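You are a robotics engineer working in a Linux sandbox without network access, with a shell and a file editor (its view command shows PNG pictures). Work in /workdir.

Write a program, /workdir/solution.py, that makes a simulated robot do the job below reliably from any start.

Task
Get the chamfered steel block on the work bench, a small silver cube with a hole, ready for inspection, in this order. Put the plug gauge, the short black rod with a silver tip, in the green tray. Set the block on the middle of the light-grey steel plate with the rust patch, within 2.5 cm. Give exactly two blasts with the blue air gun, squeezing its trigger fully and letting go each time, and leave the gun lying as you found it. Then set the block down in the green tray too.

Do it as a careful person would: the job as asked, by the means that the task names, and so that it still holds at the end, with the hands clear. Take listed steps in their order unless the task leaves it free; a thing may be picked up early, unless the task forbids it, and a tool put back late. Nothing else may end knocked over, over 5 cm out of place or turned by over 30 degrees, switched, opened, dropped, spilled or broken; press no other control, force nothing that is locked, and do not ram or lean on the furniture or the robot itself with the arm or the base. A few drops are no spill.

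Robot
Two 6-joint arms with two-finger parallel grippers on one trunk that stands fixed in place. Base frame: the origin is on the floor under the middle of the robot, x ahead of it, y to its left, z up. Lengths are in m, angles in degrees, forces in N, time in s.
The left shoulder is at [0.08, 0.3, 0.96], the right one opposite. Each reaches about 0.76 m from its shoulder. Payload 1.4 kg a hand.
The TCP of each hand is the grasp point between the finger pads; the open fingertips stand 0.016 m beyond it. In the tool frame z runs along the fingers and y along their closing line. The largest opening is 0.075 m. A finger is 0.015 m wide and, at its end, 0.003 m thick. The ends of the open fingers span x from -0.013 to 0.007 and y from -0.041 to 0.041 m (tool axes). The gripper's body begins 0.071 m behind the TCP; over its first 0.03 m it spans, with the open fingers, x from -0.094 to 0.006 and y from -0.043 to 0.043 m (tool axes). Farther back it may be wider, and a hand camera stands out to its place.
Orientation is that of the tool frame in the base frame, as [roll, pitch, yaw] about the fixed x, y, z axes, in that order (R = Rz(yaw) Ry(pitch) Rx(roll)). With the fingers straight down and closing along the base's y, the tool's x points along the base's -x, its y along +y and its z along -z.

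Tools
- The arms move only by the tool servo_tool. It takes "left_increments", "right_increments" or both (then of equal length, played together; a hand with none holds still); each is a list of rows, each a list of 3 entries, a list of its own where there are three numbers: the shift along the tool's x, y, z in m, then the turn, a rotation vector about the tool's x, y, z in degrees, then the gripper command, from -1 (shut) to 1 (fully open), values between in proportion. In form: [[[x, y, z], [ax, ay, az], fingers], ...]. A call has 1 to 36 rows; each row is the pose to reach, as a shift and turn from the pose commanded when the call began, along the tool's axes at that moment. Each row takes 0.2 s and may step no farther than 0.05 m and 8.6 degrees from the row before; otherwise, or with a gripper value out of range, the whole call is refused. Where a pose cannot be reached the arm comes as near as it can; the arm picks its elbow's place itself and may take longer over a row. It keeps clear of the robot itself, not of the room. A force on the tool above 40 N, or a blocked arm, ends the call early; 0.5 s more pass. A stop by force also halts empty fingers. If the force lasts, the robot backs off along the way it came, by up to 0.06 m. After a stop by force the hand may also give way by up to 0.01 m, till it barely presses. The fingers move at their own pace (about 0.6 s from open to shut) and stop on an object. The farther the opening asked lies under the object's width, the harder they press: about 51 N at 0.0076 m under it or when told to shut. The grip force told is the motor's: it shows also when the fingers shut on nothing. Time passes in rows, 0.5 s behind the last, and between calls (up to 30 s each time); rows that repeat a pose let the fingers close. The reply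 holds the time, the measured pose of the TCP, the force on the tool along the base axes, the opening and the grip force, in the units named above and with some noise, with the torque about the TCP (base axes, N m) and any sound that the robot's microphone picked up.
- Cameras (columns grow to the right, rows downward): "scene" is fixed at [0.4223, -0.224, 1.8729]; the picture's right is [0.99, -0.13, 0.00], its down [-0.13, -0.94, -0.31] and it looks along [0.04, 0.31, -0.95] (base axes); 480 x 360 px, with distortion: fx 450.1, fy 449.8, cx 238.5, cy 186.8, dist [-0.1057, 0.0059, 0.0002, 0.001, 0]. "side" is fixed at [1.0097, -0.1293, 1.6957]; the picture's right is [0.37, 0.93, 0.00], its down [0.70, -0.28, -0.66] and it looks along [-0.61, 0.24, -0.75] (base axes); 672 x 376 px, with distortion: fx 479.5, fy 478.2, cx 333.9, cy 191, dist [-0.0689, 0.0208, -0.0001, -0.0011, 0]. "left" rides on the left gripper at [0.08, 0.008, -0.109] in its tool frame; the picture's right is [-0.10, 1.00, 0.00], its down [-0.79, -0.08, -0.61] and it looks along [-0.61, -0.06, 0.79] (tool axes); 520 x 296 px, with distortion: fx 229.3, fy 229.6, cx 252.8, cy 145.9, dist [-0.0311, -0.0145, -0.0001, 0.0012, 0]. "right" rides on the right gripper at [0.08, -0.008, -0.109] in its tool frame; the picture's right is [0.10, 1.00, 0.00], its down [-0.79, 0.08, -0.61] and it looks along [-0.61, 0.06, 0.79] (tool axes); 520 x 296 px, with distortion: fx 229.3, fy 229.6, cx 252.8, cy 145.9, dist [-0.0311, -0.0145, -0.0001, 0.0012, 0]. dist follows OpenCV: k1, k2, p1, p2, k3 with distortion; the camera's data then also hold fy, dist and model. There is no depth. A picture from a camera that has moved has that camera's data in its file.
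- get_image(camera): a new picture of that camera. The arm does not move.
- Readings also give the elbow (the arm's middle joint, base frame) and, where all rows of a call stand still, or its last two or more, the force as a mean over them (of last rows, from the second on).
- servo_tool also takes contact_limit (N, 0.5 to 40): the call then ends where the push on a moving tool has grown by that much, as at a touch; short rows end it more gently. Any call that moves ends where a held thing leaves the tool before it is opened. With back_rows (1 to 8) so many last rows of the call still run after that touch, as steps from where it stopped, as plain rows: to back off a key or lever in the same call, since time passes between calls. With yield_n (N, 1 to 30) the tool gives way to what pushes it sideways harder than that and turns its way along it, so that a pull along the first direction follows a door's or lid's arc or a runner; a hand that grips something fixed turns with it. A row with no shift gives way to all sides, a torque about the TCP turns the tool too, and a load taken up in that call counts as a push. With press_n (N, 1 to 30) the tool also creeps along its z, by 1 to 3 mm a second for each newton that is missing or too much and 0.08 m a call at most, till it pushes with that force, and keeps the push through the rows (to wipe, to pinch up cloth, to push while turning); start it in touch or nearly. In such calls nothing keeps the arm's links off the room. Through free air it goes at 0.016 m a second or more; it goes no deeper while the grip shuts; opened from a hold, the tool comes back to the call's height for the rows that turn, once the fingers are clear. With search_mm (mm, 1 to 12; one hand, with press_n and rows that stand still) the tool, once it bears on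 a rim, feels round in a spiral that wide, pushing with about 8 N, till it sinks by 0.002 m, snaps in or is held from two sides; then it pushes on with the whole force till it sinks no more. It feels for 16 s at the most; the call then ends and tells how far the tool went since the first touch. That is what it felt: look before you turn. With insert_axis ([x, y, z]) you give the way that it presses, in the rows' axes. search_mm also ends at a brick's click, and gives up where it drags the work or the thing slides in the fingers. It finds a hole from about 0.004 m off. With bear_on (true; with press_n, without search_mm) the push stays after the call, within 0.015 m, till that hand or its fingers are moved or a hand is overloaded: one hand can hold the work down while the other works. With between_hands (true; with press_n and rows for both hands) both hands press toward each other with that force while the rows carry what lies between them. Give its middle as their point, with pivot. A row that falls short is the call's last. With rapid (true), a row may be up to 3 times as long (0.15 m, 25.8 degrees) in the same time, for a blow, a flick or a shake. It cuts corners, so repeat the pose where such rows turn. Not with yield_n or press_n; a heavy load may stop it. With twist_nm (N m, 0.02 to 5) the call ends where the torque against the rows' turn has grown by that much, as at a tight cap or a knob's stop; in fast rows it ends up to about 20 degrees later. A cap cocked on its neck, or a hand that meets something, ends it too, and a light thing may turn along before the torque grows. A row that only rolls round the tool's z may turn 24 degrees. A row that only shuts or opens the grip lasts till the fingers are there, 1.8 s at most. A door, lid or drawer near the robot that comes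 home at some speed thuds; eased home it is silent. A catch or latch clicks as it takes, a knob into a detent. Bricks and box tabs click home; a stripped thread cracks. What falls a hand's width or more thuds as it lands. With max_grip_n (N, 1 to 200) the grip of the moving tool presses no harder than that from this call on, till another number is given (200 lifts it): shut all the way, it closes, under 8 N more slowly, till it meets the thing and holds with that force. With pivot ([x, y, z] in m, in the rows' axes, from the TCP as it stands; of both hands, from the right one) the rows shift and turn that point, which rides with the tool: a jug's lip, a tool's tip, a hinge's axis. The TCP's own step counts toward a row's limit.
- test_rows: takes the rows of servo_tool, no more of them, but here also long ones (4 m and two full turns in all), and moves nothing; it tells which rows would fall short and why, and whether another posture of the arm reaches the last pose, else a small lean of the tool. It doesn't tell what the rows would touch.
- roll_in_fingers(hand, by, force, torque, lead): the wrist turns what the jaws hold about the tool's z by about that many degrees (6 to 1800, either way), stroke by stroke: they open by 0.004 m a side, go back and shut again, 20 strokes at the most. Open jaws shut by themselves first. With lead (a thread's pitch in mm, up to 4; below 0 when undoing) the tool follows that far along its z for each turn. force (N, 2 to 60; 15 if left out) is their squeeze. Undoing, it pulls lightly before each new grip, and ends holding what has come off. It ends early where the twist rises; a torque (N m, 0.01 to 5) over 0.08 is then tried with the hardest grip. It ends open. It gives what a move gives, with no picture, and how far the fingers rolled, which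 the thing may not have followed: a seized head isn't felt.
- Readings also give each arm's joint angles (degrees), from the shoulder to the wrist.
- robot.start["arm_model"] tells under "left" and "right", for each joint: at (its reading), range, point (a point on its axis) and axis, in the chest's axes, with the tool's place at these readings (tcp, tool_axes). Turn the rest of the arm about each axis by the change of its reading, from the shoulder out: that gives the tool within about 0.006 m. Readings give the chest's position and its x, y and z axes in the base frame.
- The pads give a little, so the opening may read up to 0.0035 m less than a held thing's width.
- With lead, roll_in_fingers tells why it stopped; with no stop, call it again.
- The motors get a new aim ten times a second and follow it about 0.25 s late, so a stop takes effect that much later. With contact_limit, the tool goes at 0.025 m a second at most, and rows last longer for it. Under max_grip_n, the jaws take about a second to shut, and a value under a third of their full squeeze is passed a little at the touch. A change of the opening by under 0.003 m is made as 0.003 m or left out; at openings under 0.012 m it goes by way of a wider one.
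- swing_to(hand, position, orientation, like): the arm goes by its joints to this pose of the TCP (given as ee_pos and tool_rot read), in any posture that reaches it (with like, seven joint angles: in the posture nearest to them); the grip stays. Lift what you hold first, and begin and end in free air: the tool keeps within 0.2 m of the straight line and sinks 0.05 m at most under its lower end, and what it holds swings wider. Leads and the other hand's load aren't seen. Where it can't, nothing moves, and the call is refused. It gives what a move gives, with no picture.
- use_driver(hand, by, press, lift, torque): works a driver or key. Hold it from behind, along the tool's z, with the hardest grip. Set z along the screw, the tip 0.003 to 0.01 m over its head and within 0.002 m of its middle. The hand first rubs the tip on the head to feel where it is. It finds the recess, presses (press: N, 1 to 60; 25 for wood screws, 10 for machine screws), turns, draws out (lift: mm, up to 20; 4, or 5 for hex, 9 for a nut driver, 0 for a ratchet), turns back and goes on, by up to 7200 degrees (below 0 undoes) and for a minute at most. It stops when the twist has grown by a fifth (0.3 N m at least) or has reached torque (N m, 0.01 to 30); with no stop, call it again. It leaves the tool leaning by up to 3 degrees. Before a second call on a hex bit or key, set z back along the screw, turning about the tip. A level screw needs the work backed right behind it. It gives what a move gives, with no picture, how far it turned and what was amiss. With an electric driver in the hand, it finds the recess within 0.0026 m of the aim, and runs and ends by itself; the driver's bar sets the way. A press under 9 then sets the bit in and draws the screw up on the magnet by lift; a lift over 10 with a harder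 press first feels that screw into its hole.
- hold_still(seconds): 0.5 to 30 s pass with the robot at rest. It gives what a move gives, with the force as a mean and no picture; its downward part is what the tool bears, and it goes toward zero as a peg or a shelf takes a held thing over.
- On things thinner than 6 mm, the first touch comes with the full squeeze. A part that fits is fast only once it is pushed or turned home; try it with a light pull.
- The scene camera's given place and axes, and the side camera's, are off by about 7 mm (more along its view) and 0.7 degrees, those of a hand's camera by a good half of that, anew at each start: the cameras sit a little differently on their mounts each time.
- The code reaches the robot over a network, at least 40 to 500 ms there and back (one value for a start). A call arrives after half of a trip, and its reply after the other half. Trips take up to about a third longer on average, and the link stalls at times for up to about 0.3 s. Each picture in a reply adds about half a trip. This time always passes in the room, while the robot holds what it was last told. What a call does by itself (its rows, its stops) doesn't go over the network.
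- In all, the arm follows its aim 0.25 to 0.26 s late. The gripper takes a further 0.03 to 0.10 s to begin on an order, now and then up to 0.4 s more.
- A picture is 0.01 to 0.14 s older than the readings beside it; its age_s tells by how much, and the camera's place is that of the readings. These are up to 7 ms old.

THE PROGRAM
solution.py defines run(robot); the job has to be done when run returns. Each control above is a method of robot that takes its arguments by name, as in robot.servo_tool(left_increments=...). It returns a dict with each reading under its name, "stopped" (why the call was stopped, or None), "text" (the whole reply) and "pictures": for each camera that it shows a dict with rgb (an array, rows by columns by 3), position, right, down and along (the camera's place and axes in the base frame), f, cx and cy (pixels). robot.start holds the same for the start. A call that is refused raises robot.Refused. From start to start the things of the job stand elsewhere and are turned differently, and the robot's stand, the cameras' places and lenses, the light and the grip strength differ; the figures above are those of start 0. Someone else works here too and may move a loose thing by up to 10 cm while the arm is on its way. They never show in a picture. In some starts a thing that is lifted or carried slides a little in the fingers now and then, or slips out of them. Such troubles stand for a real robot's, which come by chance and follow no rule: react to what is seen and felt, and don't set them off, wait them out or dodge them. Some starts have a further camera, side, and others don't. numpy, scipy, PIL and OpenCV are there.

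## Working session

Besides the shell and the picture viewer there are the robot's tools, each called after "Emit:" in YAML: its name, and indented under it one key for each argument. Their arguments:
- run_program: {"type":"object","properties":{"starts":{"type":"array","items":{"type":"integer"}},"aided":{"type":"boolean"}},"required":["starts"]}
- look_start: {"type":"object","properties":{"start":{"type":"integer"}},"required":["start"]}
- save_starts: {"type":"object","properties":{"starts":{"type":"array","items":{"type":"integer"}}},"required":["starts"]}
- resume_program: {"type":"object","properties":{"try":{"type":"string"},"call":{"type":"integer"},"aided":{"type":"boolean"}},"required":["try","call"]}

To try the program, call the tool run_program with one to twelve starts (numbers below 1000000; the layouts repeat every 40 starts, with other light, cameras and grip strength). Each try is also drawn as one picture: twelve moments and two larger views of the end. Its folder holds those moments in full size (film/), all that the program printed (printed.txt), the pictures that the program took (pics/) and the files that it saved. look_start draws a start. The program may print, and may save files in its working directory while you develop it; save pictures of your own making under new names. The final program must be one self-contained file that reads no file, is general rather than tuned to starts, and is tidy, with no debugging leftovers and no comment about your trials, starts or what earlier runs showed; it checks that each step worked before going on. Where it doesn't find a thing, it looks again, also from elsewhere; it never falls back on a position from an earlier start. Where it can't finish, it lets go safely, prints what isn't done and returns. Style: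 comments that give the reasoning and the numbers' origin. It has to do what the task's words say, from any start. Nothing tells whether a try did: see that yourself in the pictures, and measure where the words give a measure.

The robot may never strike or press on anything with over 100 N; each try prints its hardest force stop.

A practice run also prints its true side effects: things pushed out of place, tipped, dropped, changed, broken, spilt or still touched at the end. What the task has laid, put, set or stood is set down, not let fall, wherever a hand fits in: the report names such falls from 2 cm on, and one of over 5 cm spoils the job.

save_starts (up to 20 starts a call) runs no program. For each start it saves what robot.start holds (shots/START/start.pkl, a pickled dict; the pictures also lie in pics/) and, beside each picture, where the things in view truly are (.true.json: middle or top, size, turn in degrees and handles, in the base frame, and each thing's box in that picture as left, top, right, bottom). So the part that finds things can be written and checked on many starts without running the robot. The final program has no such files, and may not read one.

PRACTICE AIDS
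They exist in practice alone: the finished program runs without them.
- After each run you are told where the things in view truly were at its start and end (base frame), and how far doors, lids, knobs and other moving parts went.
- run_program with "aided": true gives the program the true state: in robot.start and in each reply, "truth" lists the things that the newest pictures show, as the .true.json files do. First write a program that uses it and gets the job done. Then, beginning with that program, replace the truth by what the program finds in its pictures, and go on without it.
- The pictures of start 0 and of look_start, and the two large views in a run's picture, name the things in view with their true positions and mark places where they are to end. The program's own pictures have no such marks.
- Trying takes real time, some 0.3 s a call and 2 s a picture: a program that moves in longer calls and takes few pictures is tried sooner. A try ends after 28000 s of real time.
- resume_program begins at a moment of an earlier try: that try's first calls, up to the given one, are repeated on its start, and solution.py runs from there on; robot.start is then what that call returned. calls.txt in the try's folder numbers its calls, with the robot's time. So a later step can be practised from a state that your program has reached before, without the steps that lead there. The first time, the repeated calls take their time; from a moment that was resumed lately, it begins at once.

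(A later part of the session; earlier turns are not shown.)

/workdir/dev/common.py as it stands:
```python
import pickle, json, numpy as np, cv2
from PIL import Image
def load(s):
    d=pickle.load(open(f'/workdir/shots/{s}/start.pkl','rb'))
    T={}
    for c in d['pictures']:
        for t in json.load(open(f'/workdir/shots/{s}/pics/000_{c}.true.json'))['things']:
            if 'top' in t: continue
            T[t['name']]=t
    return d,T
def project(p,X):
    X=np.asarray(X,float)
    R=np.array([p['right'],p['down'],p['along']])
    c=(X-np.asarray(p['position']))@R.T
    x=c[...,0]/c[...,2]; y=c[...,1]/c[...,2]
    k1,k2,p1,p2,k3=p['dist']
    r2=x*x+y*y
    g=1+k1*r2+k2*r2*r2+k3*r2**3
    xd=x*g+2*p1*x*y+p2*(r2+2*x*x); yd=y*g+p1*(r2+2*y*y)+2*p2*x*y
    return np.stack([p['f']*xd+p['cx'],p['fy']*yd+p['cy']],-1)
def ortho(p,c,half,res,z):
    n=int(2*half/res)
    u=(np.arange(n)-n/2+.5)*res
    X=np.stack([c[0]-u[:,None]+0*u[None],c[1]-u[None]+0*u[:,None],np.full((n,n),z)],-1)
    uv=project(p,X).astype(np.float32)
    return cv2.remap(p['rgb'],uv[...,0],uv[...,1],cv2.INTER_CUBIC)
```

```bash
cd /workdir/dev; python3 rep.py 17 | cut -c1-700; grep -h "fingers 0 \|fingers 0.075" ../runs/016_start5/log.txt | tail -8 | cut -c1-220; grep -n "SURVEY\|!!\|PLAN" ../runs/017_start5/log.txt | cut -c1-200 | head -12; python3 - <<'E'
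import pickle,numpy as np
T,W=pickle.load(open('tw.pkl','rb'))
for c in (.5,.6,.7):
    m=lambda A:A[:,0]*np.clip(A[:,1]/c,0,1)
    print(c,np.sort(m(T))[:5].round(2),np.sort(m(W))[::-1][:8].round(2))
E
```

```text
017_start39 [b>t l c0.8 t35] [p>t l c1.2 t35] 0.74 0.77 op14.9 [b>t l c0.8 t35] [NONE] [p>t l c6.4 t30] 0.61 0.69 dz14.7 op0.0 [b>t l c0.8 t35] [NONE] [p>t l c6.2 t35] 0.46 [b>t l c0.8 t35] [p>t l c11.4 t52] 0.44 0.30 [b>t l c0.8 t35] [NONE] [p>t l c6.3 t35] 0.46 [b>t l c0.8 t35] [NONE] [p>t l c6.2 t35] 0.47 0.41 dz14.7 op0.0 [b>t l c0.8 t35] [p>t l c8.9 t40] 0.44 0.45 op2.7 [b>t l c0.8 t35] [NONE] [p>t l c6.1 t40] 0.38 0.38 dz14.5 op0.0 [b>t l c0.9 t35] [p>t l c6.9 t40] [p>t l c4.5 t30] 0.77 0.70 op11.9 dz-1.9 gunyaw ['354'] ['354']
017_start12 [b>t l c1.3 t44] [p>t l c2.2 t48] LOOKFAIL 0.67 LOOKFAIL 0.59 op16.7 [b>t l c1.3 t44] [NONE] [p>t l c6.9 t35] 0.65 0.68 dz14.5 op0.0 [b>t l c1.3 t44] [p>t l c5.8 t40] 0.48 0.52 op0.0 [b>t l c1.3 t44] [p>t l c8.1 t40] 0.41 0.45 op2.7 [b>t l c1.3 t44] [p>t l c7.0 t40] 0.46 0.52 op0.0 [b>t l c1.3 t44] [p>t l c7.9 t48] 0.52 LOOKFAIL 0.37 op0.0 [b>t l c1.3 t44] [p>t l c8.6 t30] 0.61 0.57 op0.0 [b>t l c1.3 t44] [p>t l c8.2 t48] 0.54 LOOKFAIL 0.38 op0.0 [b>t l c1.3 t44] [p>t l c8.2 t48] 0.50 LOOKFAIL 0.40 op0.0 [b>t l c1.3 t44] [p>t l c8.2 t48] 0.52 LOOKFAIL 0.37 op0.0 gunyaw ['354'] ['354']
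017_start31 [b>t l c1.4 t48] [p>t l c2.4 t48] 0.78 0.77 op14.5 [b>t l c1.4 t48] [p>t l c2.2 t40] [p>t l c1.3 t30] LOOKFAIL 0.20 [b>t l c1.4 t48] [p>t l c2.2 t40] [p>t l c1.3 t30] LOOKFAIL 0.18 [b>t l c1.4 t48] [p>t l c2.2 t40] [p>t l c1.3 t30] LOOKFAIL 0.21 LOOKFAIL 0.21 [b>t l c1.4 t48] [p>t l c2.2 t40] [p>t l c1.3 t30] LOOKFAIL 0.18 LOOKFAIL 0.19 [b>t l c1.4 t48] [p>t l c2.2 t40] [p>t l c1.3 t30] LOOKFAIL 0.18 [b>t l c1.4 t48] [p>t l c2.2 t40] [p>t l c1.3 t30] LOOKFAIL 0.20 LOOKFAIL 0.21 [b>t l c1.4 t48] [p>t l c2.2 t40] [p>t l c1.3 t30] LOOKFAIL 0.21 LOOKFAIL 0.22 [b>t l c1.4 t48] [p>t l c2.2 t40] [p>t l c1.3 t30] LOOKFAIL 0.18 LOOKFAIL 0.22 [b>t l c1.4 t48] [p>t l c2.2 t40] [p>t l c1.3 t
017_start3 [b>t l c0.8 t35] [p>t l c1.2 t35] 0.79 0.28 [b>t l c0.8 t35] [p>t l c1.3 t35] 0.74 0.73 op16.9 [b>t l c0.8 t35] [NONE] [p>t l c6.4 t30] 0.71 0.63 dz12.5 op0.0 [b>t l c0.9 t35] [p>t l c6.9 t35] [p>t l c2.7 t30] 0.76 0.75 dz13.1 op0.0 [b>t l c0.9 t35] [p>t l c11.3 t40] [p>t l c3.6 t30] 0.80 0.78 dz13.5 op0.0 [b>t l c0.9 t35] [p>t l c6.1 t30] [p>t l c2.8 t30] 0.77 0.75 op16.9 dz-2.3 gunyaw ['-1'] ['-1']
017_start5 [b>t l c1.1 t44] [p>t l c1.4 t44] 0.78 0.77 op14.6 [b>t l c1.1 t44] [NONE] [p>t l c8.0 t44] 0.77 0.48 [b>t l c1.1 t44] [NONE] [p>t l c8.7 t40] 0.73 0.69 dz16.1 op0.0 [b>t l c1.2 t44] [p>t l c21.1 t30] [p>t l c5.4 t35] 0.79 0.79 dz14.6 op0.0 [b>t r c2.0 t48] [p>t l c9.7 t40] [p>t l c3.0 t35] 0.72 0.76 dz14.1 op0.0 [b>t r c2.0 t48] [NONE] [p>t l c5.0 t40] 0.78 0.67 dz-0.9 op0.0 [b>t r c2.0 t48] [NONE] [p>t l c5.1 t35] 0.80 0.77 dz14.2 op0.0 [b>t l c2.0 t52] [p>t l c19.2 t35] [p>t l c3.3 t35] 0.74 0.69 dz13.0 op0.0 [b>t l c2.0 t52] [p>t l c8.5 t40] [p>t l c2.9 t35] 0.79 0.73 dz14.3 op16.8 dz-2.8 gunyaw ['358'] ['358']
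 fingers 0 r t77.2 at [ 615.7 -246.5  917.1] tilt 30.9 lead [-5.  4. -7.] op 37.6  55.9 
 fingers 0.075 r t79.4 at [ 616.7 -249.   917.9] tilt 30.8 lead [-6.  6. -8.] op 74.4  0.1 
 fingers 0 r t82.0 at [ 618.5 -249.7  919.2] tilt 31.2 lead [ -8.   7. -10.] op 36.0  56.3 
 fingers 0.075 r t84.1 at [ 615.8 -249.   917.7] tilt 30.6 lead [-5.  6. -8.] op 75.0  0.0 
 fingers 0 r t106.3 at [ 618.5 -258.1  919.2] tilt 31.2 lead [-7.  5. -5.] op 37.6  57.1 
 fingers 0.075 r t108.4 at [ 615.2 -257.6  918.3] tilt 30.5 lead [-3.  4. -4.] op 75.0  0.1 
 fingers 0 r t111.0 at [ 619.6 -260.2  918.7] tilt 31.3 lead [-8.  7. -5.] op 36.8  53.9 
 fingers 0.075 r t113.3 at [ 614.8 -259.6  917.7] tilt 30.2 lead [-3.  6. -4.] op 74.8  0.1 
4:SURVEY plate [558. -48. 900.] 1 s0.86 | tray [607. 130. 900.] 1 s0.77 | air gun [ 556. -241.  900.] 358 s0.78 | plug gauge [558. -47. 916.] 1 s0.95 | block [ 677. -154.  900.] 83 s0.83
11:PLAN block tray left cost 1.1 tilt 44 grasp [-3.  2. 26.] spot [-60. -30.   4.] swing 13 open 75
12:PLAN plug gauge tray left cost 1.4 tilt 44 grasp [-18.   0.  18.] spot [ 45. -30.   4.] swing -24 open 55
38:SURVEY plate [558. -48. 900.] 1 s0.87 | tray [608. 129. 900.] 2 s0.77 | air gun [ 556. -241.  900.] 358 s0.78 | plug gauge [571.  14. 900.] 2 s0.89 | block [ 677. -154.  900.] 83 s0.83
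39:PLAN block tray left cost 1.1 tilt 44 grasp [-3.  2. 26.] spot [-60. -30.   4.] swing 12 open 75
40:PLAN plug gauge tray None
41:PLAN plug gauge tray left cost 8.0 tilt 44 grasp [28.  1. 18.] spot [15. -0.  4.] swing -20 open 25
54:SURVEY plate [558. -47. 900.] 1 s0.87 | tray [607. 128. 900.] 2 s0.77 | air gun [ 556. -241.  900.] 358 s0.78 | plug gauge [572.  14. 900.] 1 s0.89 | block [ 677. -154.  900.] 83 s0.83
55:PLAN block tray left cost 1.1 tilt 44 grasp [-3.  2. 26.] spot [-60. -30.   4.] swing 12 open 75
56:PLAN plug gauge tray None
57:PLAN plug gauge tray left cost 8.7 tilt 40 grasp [28.  1. 19.] spot [-0. 30.  4.] swing -7 open 25
94:SURVEY plate [558. -47. 900.] 1 s0.87 | tray [612. 154. 900.] 2 s0.75 | air gun [ 556. -241.  900.] 358 s0.78 | plug gauge [571.  17. 900.] -1 s0.83 | block [ 677. -154.  900.] 83 s0.83
0.5 [0.76 0.83 0.83 0.84 0.84] [0.76 0.76 0.75 0.75 0.75 0.74 0.74 0.74]
0.6 [0.63 0.83 0.83 0.84 0.84] [0.76 0.76 0.75 0.75 0.74 0.73 0.73 0.72]
0.7 [0.54 0.83 0.83 0.84 0.84] [0.76 0.75 0.75 0.73 0.72 0.72 0.72 0.71]
```

```bash
cd /workdir/dev; grep -h "SOUND" ../runs/01[2-7]*/log.txt | cut -c1-150 | sort | uniq -c | sort -rn | head; grep -n -B1 -A1 "SOUND" ../runs/016_start11/log.txt | cut -c1-140 | head -14; grep -n "SURVEY\|!!\|fingers 0 " ../runs/017_start5/log.txt | cut -c1-150 | sed -n 4,16p; python3 - <<'E'
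from common import *
X=[]
for s in range(40):
    d,T=load(s); p=d['pictures']['scene']
    X.append([T[n]['centre'][0] for n in ('steel plate','green tray','air blow gun','plug gauge','chamfered steel block')]+[T[n]['centre'][1] for n in ('steel plate','green tray','air blow gun','plug gauge','chamfered steel block')]+list(p['position'])+['side' in d['pictures']])
np.set_printoptions(precision=2,suppress=True,linewidth=150)
X=np.array(X); print(X.min(0)); print(X.max(0)); print(X.mean(0))
E
```

```text
     78   SOUND heard: click
      2   SOUND heard: click, click
19-G at    [ 553. -195.  911.] -4.0 head 27.6 op 75.1 [ 607. -183.  919.]
20:  SOUND heard: click
21- fingers 0 r t52.1 at [ 614.2 -184.9  922.7] tilt 31.2 lead [-4.  4. -6.] op 38.1  57.8 
--
23-G open  [ 558. -193.  911.] -11.0 head 25.6 op 75.1 [ 612. -185.  919.]
24:  SOUND heard: click
25- fingers 0 r t58.1 at [ 617.2 -187.3  920.7] tilt 31.6 lead [-7.  6. -5.] op 37.0  58.3 
--
46-G at    [ 555. -198.  911.] -10.0 head 20.5 op 75.1 [ 611. -192.  920.]
47:  SOUND heard: click
48- fingers 0 r t86.1 at [ 615.5 -194.1  921.1] tilt 30.8 lead [-3.  3. -4.] op 38.5  57.3 
--
50-G open  [ 560. -201.  911.] -15.0 head 18.6 op 75.1 [ 615. -194.  921.]
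51:  SOUND heard: click
54:SURVEY plate [558. -47. 900.] 1 s0.87 | tray [607. 128. 900.] 2 s0.77 | air gun [ 556. -241.  900.] 358 s0.78 | plug gauge [572.  14. 900.] 1 s0.89
86: fingers 0 l t147.3 at [600.5  39.4 930.6] tilt 39.1 lead [1. 5. 1.] op 0.0  43.5 
94:SURVEY plate [558. -47. 900.] 1 s0.87 | tray [612. 154. 900.] 2 s0.75 | air gun [ 556. -241.  900.] 358 s0.78 | plug gauge [571.  17. 900.] -1 s0.8
130: fingers 0 l t201.4 at [553.5  34.5 934.1] tilt 35.6 lead [-1.  3. -3.] op 0.0  43.8 
136:SURVEY plate [565. -98. 900.] 0 s0.86 | tray [612. 154. 900.] 1 s0.74 | air gun [ 556. -241.  900.] 358 s0.78 | plug gauge [574.  32. 900.] 1 s0.9
172: fingers 0 l t258.2 at [555.   35.3 933.1] tilt 35.3 lead [-0.  5. -3.] op 0.0  42.4 
178:SURVEY plate [565. -98. 900.] 0 s0.86 | tray [612. 155. 900.] 1 s0.76 | air gun [ 556. -241.  900.] 358 s0.78 | plug gauge [574.  44. 900.] 3 s0.9
199: fingers 0 l t296.2 at [559.7  17.6 918.3] tilt 41.3 lead [-1.  3. -3.] op 0.0  44.1 
205:SURVEY plate [565. -98. 900.] 0 s0.86 | tray [612. 155. 900.] 1 s0.76 | air gun [ 556. -241.  900.] 358 s0.78 | plug gauge [572.  44. 900.] 2 s0.9
243: fingers 0 l t351.9 at [555.2  39.  933.9] tilt 35.5 lead [-2.  4. -3.] op 0.0  39.3 
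251:SURVEY plate [565. -98. 900.] 0 s0.86 | tray [613. 159. 900.] 3 s0.77 | air gun [ 556. -241.  900.] 358 s0.78 | plug gauge [575.  41. 900.] 6 s0.9
287: fingers 0 l t408.7 at [556.8  40.5 933.6] tilt 35.1 lead [-0.  3. -5.] op 0.0  41.7 
293:SURVEY plate [565. -98. 900.] 0 s0.86 | tray [613. 160. 900.] 3 s0.77 | air gun [ 556. -241.  900.] 358 s0.78 | plug gauge [576.  39. 900.] 9 s0.9
[ 0.51  0.51  0.47  0.51  0.47 -0.05  0.12 -0.24 -0.05 -0.2   0.18 -0.29  1.84  1.  ]
[ 0.61  0.79  0.6   0.61  0.81  0.1   0.33 -0.03  0.1   0.11  0.81  0.32  1.97  1.  ]
[ 0.55  0.6   0.54  0.55  0.66 -0.    0.19 -0.19 -0.   -0.1   0.47  0.02  1.89  1.  ]
```

```bash
cd /workdir/dev; grep -n -B3 -A5 "click, click" ../runs/01[2-7]*/log.txt | cut -c1-190
```

```text
../runs/014_start5/log.txt-98-  move r t126.4 at [ 598.8 -276.3  930.3] tilt 30.4 lead [-1.  1. -8.] op 74.4  err [0.2 0.8 1.3] 0.5
../runs/014_start5/log.txt-99-  move r t127.4 at [ 600.2 -274.5  918.6] tilt 29.5 lead [ 2.  1. -6.] op 74.4  err [-2.4 -0.4 -1.8] 0.6
../runs/014_start5/log.txt-100-G at    [ 547. -267.  911.] -16.0 0 hand head 37.1 op 74.4 [ 600.2 -274.5  918.6]
../runs/014_start5/log.txt:101:  SOUND heard: click, click
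../runs/014_start5/log.txt-102- fingers 0 r t130.4 at [ 609.6 -277.1  919.2] tilt 30.8 lead [-8.  4. -7.] op 36.2  52.1 
../runs/014_start5/log.txt-103-G shut  [ 545. -297.  911.] 12.0 0 hand head 34.0 op 36.2 [ 609.6 -277.1  919.2]
../runs/014_start5/log.txt-104- fingers 0.075 r t132.8 at [ 612.5 -279.6  920.6] tilt 31.2 lead [-10.   7.  -8.] op 75.0  0.0 
../runs/014_start5/log.txt-105-G open  [ 552. -297.  911.] -2.0 0 hand head 32.4 op 75.0 [ 612.5 -279.6  920.6]
../runs/014_start5/log.txt-106-  SOUND heard: click
--
../runs/014_start8/log.txt-44-  move r t69.7 at [ 578.2 -211.   926.5] tilt 29.2 lead [ 4. -1. -2.] op 75.0  err [-2.6 -0.9 -2.5] 0.8
../runs/014_start8/log.txt-45-  move r t70.5 at [ 586.2 -209.6  920. ] tilt 30.0 lead [ 4. -0. -2.] op 75.0  err [ 0.4 -0.3 -0.3] 0.1
../runs/014_start8/log.txt-46-G at    [ 551. -196.  911.] -14.0 0 hand head 8.6 op 75.0 [ 586.2 -209.6  920. ]
../runs/014_start8/log.txt:47:  SOUND heard: click, click
../runs/014_start8/log.txt-48- fingers 0 r t73.5 at [ 595.2 -217.6  920.9] tilt 31.8 lead [-6.  8. -3.] op 42.6  58.7 
../runs/014_start8/log.txt-49-G shut  [ 559. -200.  911.] -15.0 1 hand head 5.6 op 42.6 [ 595.2 -217.6  920.9]
../runs/014_start8/log.txt-50- fingers 0.075 r t75.7 at [ 593.5 -211.9  920.6] tilt 31.5 lead [-4.  2. -2.] op 74.6  0.1 
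../runs/014_start8/log.txt-51-G open  [ 562. -204.  911.] -21.0 0 hand head 7.9 op 74.6 [ 593.5 -211.9  920.6]
../runs/014_start8/log.txt-52-  SOUND heard: click
```

```bash
cd /workdir/runs; ls 014_start5 014_start5/film | head -40; cat 014_start5/printed.txt | head; grep -n "" 014_start5/calls.txt | sed -n 1,5p | cut -c1-200; sed -n 92,112p 014_start5/log.txt | cut -c1-150; echo; sed -n 40,58p 014_start8/log.txt | cut -c1-150; python3 - <<'E'
import json
d=json.load(open('/workdir/shots/0/pics/000_scene.true.json'))
for t in d['things']:
    if 'gun' in t['name']: print(t)
E
```

```text
014_start5:
calls.txt
film
film.png
log.txt
pics
printed.txt
solution.py

014_start5/film:
00_0s.png
01_30s.png
02_50s.png
03_58s.png
04_74s.png
05_86s.png
06_102s.png
07_122s.png
08_136s.png
09_152s.png
10_171s.png
11_172s.png
1:1 2.7 s servo_tool
2:2 5.3 s servo_tool
3:3 5.4 s get_image
4:4 24.4 s servo_tool
5:5 25.6 s hold_still
 look True 323 [-0.5  0.3 -1.6] [-2.  0.  7.]
 fit air gun [0. 4. 0.] -4 s0.58
  move r t122.0 at [ 585.7 -284.9  964.7] tilt 31.3 lead [ 1.  1. -2.] op 74.4  err [-0.8  1.2  9.7] 1.6
 look True 326 [ 0.4 -0.1  0.6] [-2.  0.  7.]
 fit air gun [-1.  0.  0.] -2 s0.57
  move r t125.4 at [ 594.8 -281.3  944.1] tilt 30.3 lead [-0.  2. -6.] op 74.4  err [ 1.1 -0.6  4.7] 0.4
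  move r t126.4 at [ 598.8 -276.3  930.3] tilt 30.4 lead [-1.  1. -8.] op 74.4  err [0.2 0.8 1.3] 0.5
  move r t127.4 at [ 600.2 -274.5  918.6] tilt 29.5 lead [ 2.  1. -6.] op 74.4  err [-2.4 -0.4 -1.8] 0.6
G at    [ 547. -267.  911.] -16.0 0 hand head 37.1 op 74.4 [ 600.2 -274.5  918.6]
  SOUND heard: click, click
 fingers 0 r t130.4 at [ 609.6 -277.1  919.2] tilt 30.8 lead [-8.  4. -7.] op 36.2  52.1 
G shut  [ 545. -297.  911.] 12.0 0 hand head 34.0 op 36.2 [ 609.6 -277.1  919.2]
 fingers 0.075 r t132.8 at [ 612.5 -279.6  920.6] tilt 31.2 lead [-10.   7.  -8.] op 75.0  0.0 
G open  [ 552. -297.  911.] -2.0 0 hand head 32.4 op 75.0 [ 612.5 -279.6  920.6]
  SOUND heard: click
 fingers 0 r t135.9 at [ 611.3 -279.7  921. ] tilt 30.9 lead [-9.  7. -9.] op 34.4  56.8 
G shut  [ 541. -303.  911.] 12.0 1 hand head 32.8 op 34.4 [ 611.3 -279.7  921. ]
 fingers 0.075 r t138.2 at [ 606.4 -277.5  919.5] tilt 30.2 lead [-4.  5. -7.] op 74.6  0.5 
G open  [ 545. -306.  911.] 5.0 0 hand head 35.2 op 74.6 [ 606.4 -277.5  919.5]
  move r t139.7 at [ 585.7 -283.9  957.1] tilt 28.3 lead [-0. -1. 10.] op 74.4  err [ -4.3   5.2 -16.9] 2.7
  move r t140.7 at [ 589.1 -288.   975.4] tilt 30.3 lead [ 0. -2.  9.] op 74.4  err [-0.8  1.1  1.3] 0.2

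  move r t65.1 at [ 565.7 -211.   969.7] tilt 31.8 lead [ 0. -1. -9.] op 75.0  err [-0.4  1.3 14.7] 1.8
 look True 362 [ 0.9  1.4 -1. ] [-4. -1.  6.]
 fit air gun [ 3. -3.  0.] 2 s0.71
  move r t68.9 at [ 573.9 -210.2  936.1] tilt 29.4 lead [ 1. -2. -5.] op 75.0  err [-1.   0.8 -3.4] 0.6
  move r t69.7 at [ 578.2 -211.   926.5] tilt 29.2 lead [ 4. -1. -2.] op 75.0  err [-2.6 -0.9 -2.5] 0.8
  move r t70.5 at [ 586.2 -209.6  920. ] tilt 30.0 lead [ 4. -0. -2.] op 75.0  err [ 0.4 -0.3 -0.3] 0.1
G at    [ 551. -196.  911.] -14.0 0 hand head 8.6 op 75.0 [ 586.2 -209.6  920. ]
  SOUND heard: click, click
 fingers 0 r t73.5 at [ 595.2 -217.6  920.9] tilt 31.8 lead [-6.  8. -3.] op 42.6  58.7 
G shut  [ 559. -200.  911.] -15.0 1 hand head 5.6 op 42.6 [ 595.2 -217.6  920.9]
 fingers 0.075 r t75.7 at [ 593.5 -211.9  920.6] tilt 31.5 lead [-4.  2. -2.] op 74.6  0.1 
G open  [ 562. -204.  911.] -21.0 0 hand head 7.9 op 74.6 [ 593.5 -211.9  920.6]
  SOUND heard: click
 fingers 0 r t78.0 at [ 594.2 -217.9  920.4] tilt 31.6 lead [-5.  8. -2.] op 43.5  58.8 
G shut  [ 562. -197.  911.] -20.0 1 hand head 5.8 op 43.5 [ 594.2 -217.9  920.4]
 fingers 0.075 r t80.2 at [ 591.6 -212.6  919.8] tilt 31.1 lead [-2.  3. -1.] op 74.6  0.1 
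G open  [ 563. -202.  911.] -22.0 0 hand head 7.5 op 74.6 [ 591.6 -212.6  919.8]
  move r t81.7 at [ 569.4 -214.7  963. ] tilt 29.5 lead [-0.  2. 10.] op 74.6  err [ -1.7   0.6 -11. ] 1.6
  move r t82.6 at [ 570.5 -214.6  975. ] tilt 31.0 lead [0. 1. 9.] op 74.6  err [-0.6  0.7  1. ] 0.4
{'name': 'blue air gun trigger', 'centre': [0.536, -0.18, 0.91], 'handles': [[0.549, -0.17, 0.91]], 'moves': 'turns', 'axis': [0.0, 0.0, -1.0], 'pivot': [0.502, -0.197, 0.91], 'now': -0.0, 'shut_open': [0.0, 14.0], 'box': [268, 296, 299, 317]}
{'name': 'air blow gun', 'centre': [0.503, -0.195, 0.911], 'size': [0.256, 0.057, 0.022], 'yaw': -4.0, 'tilt': 0, 'foot_top_z': [0.9, 0.922], 'box': [207, 298, 330, 329]}
```

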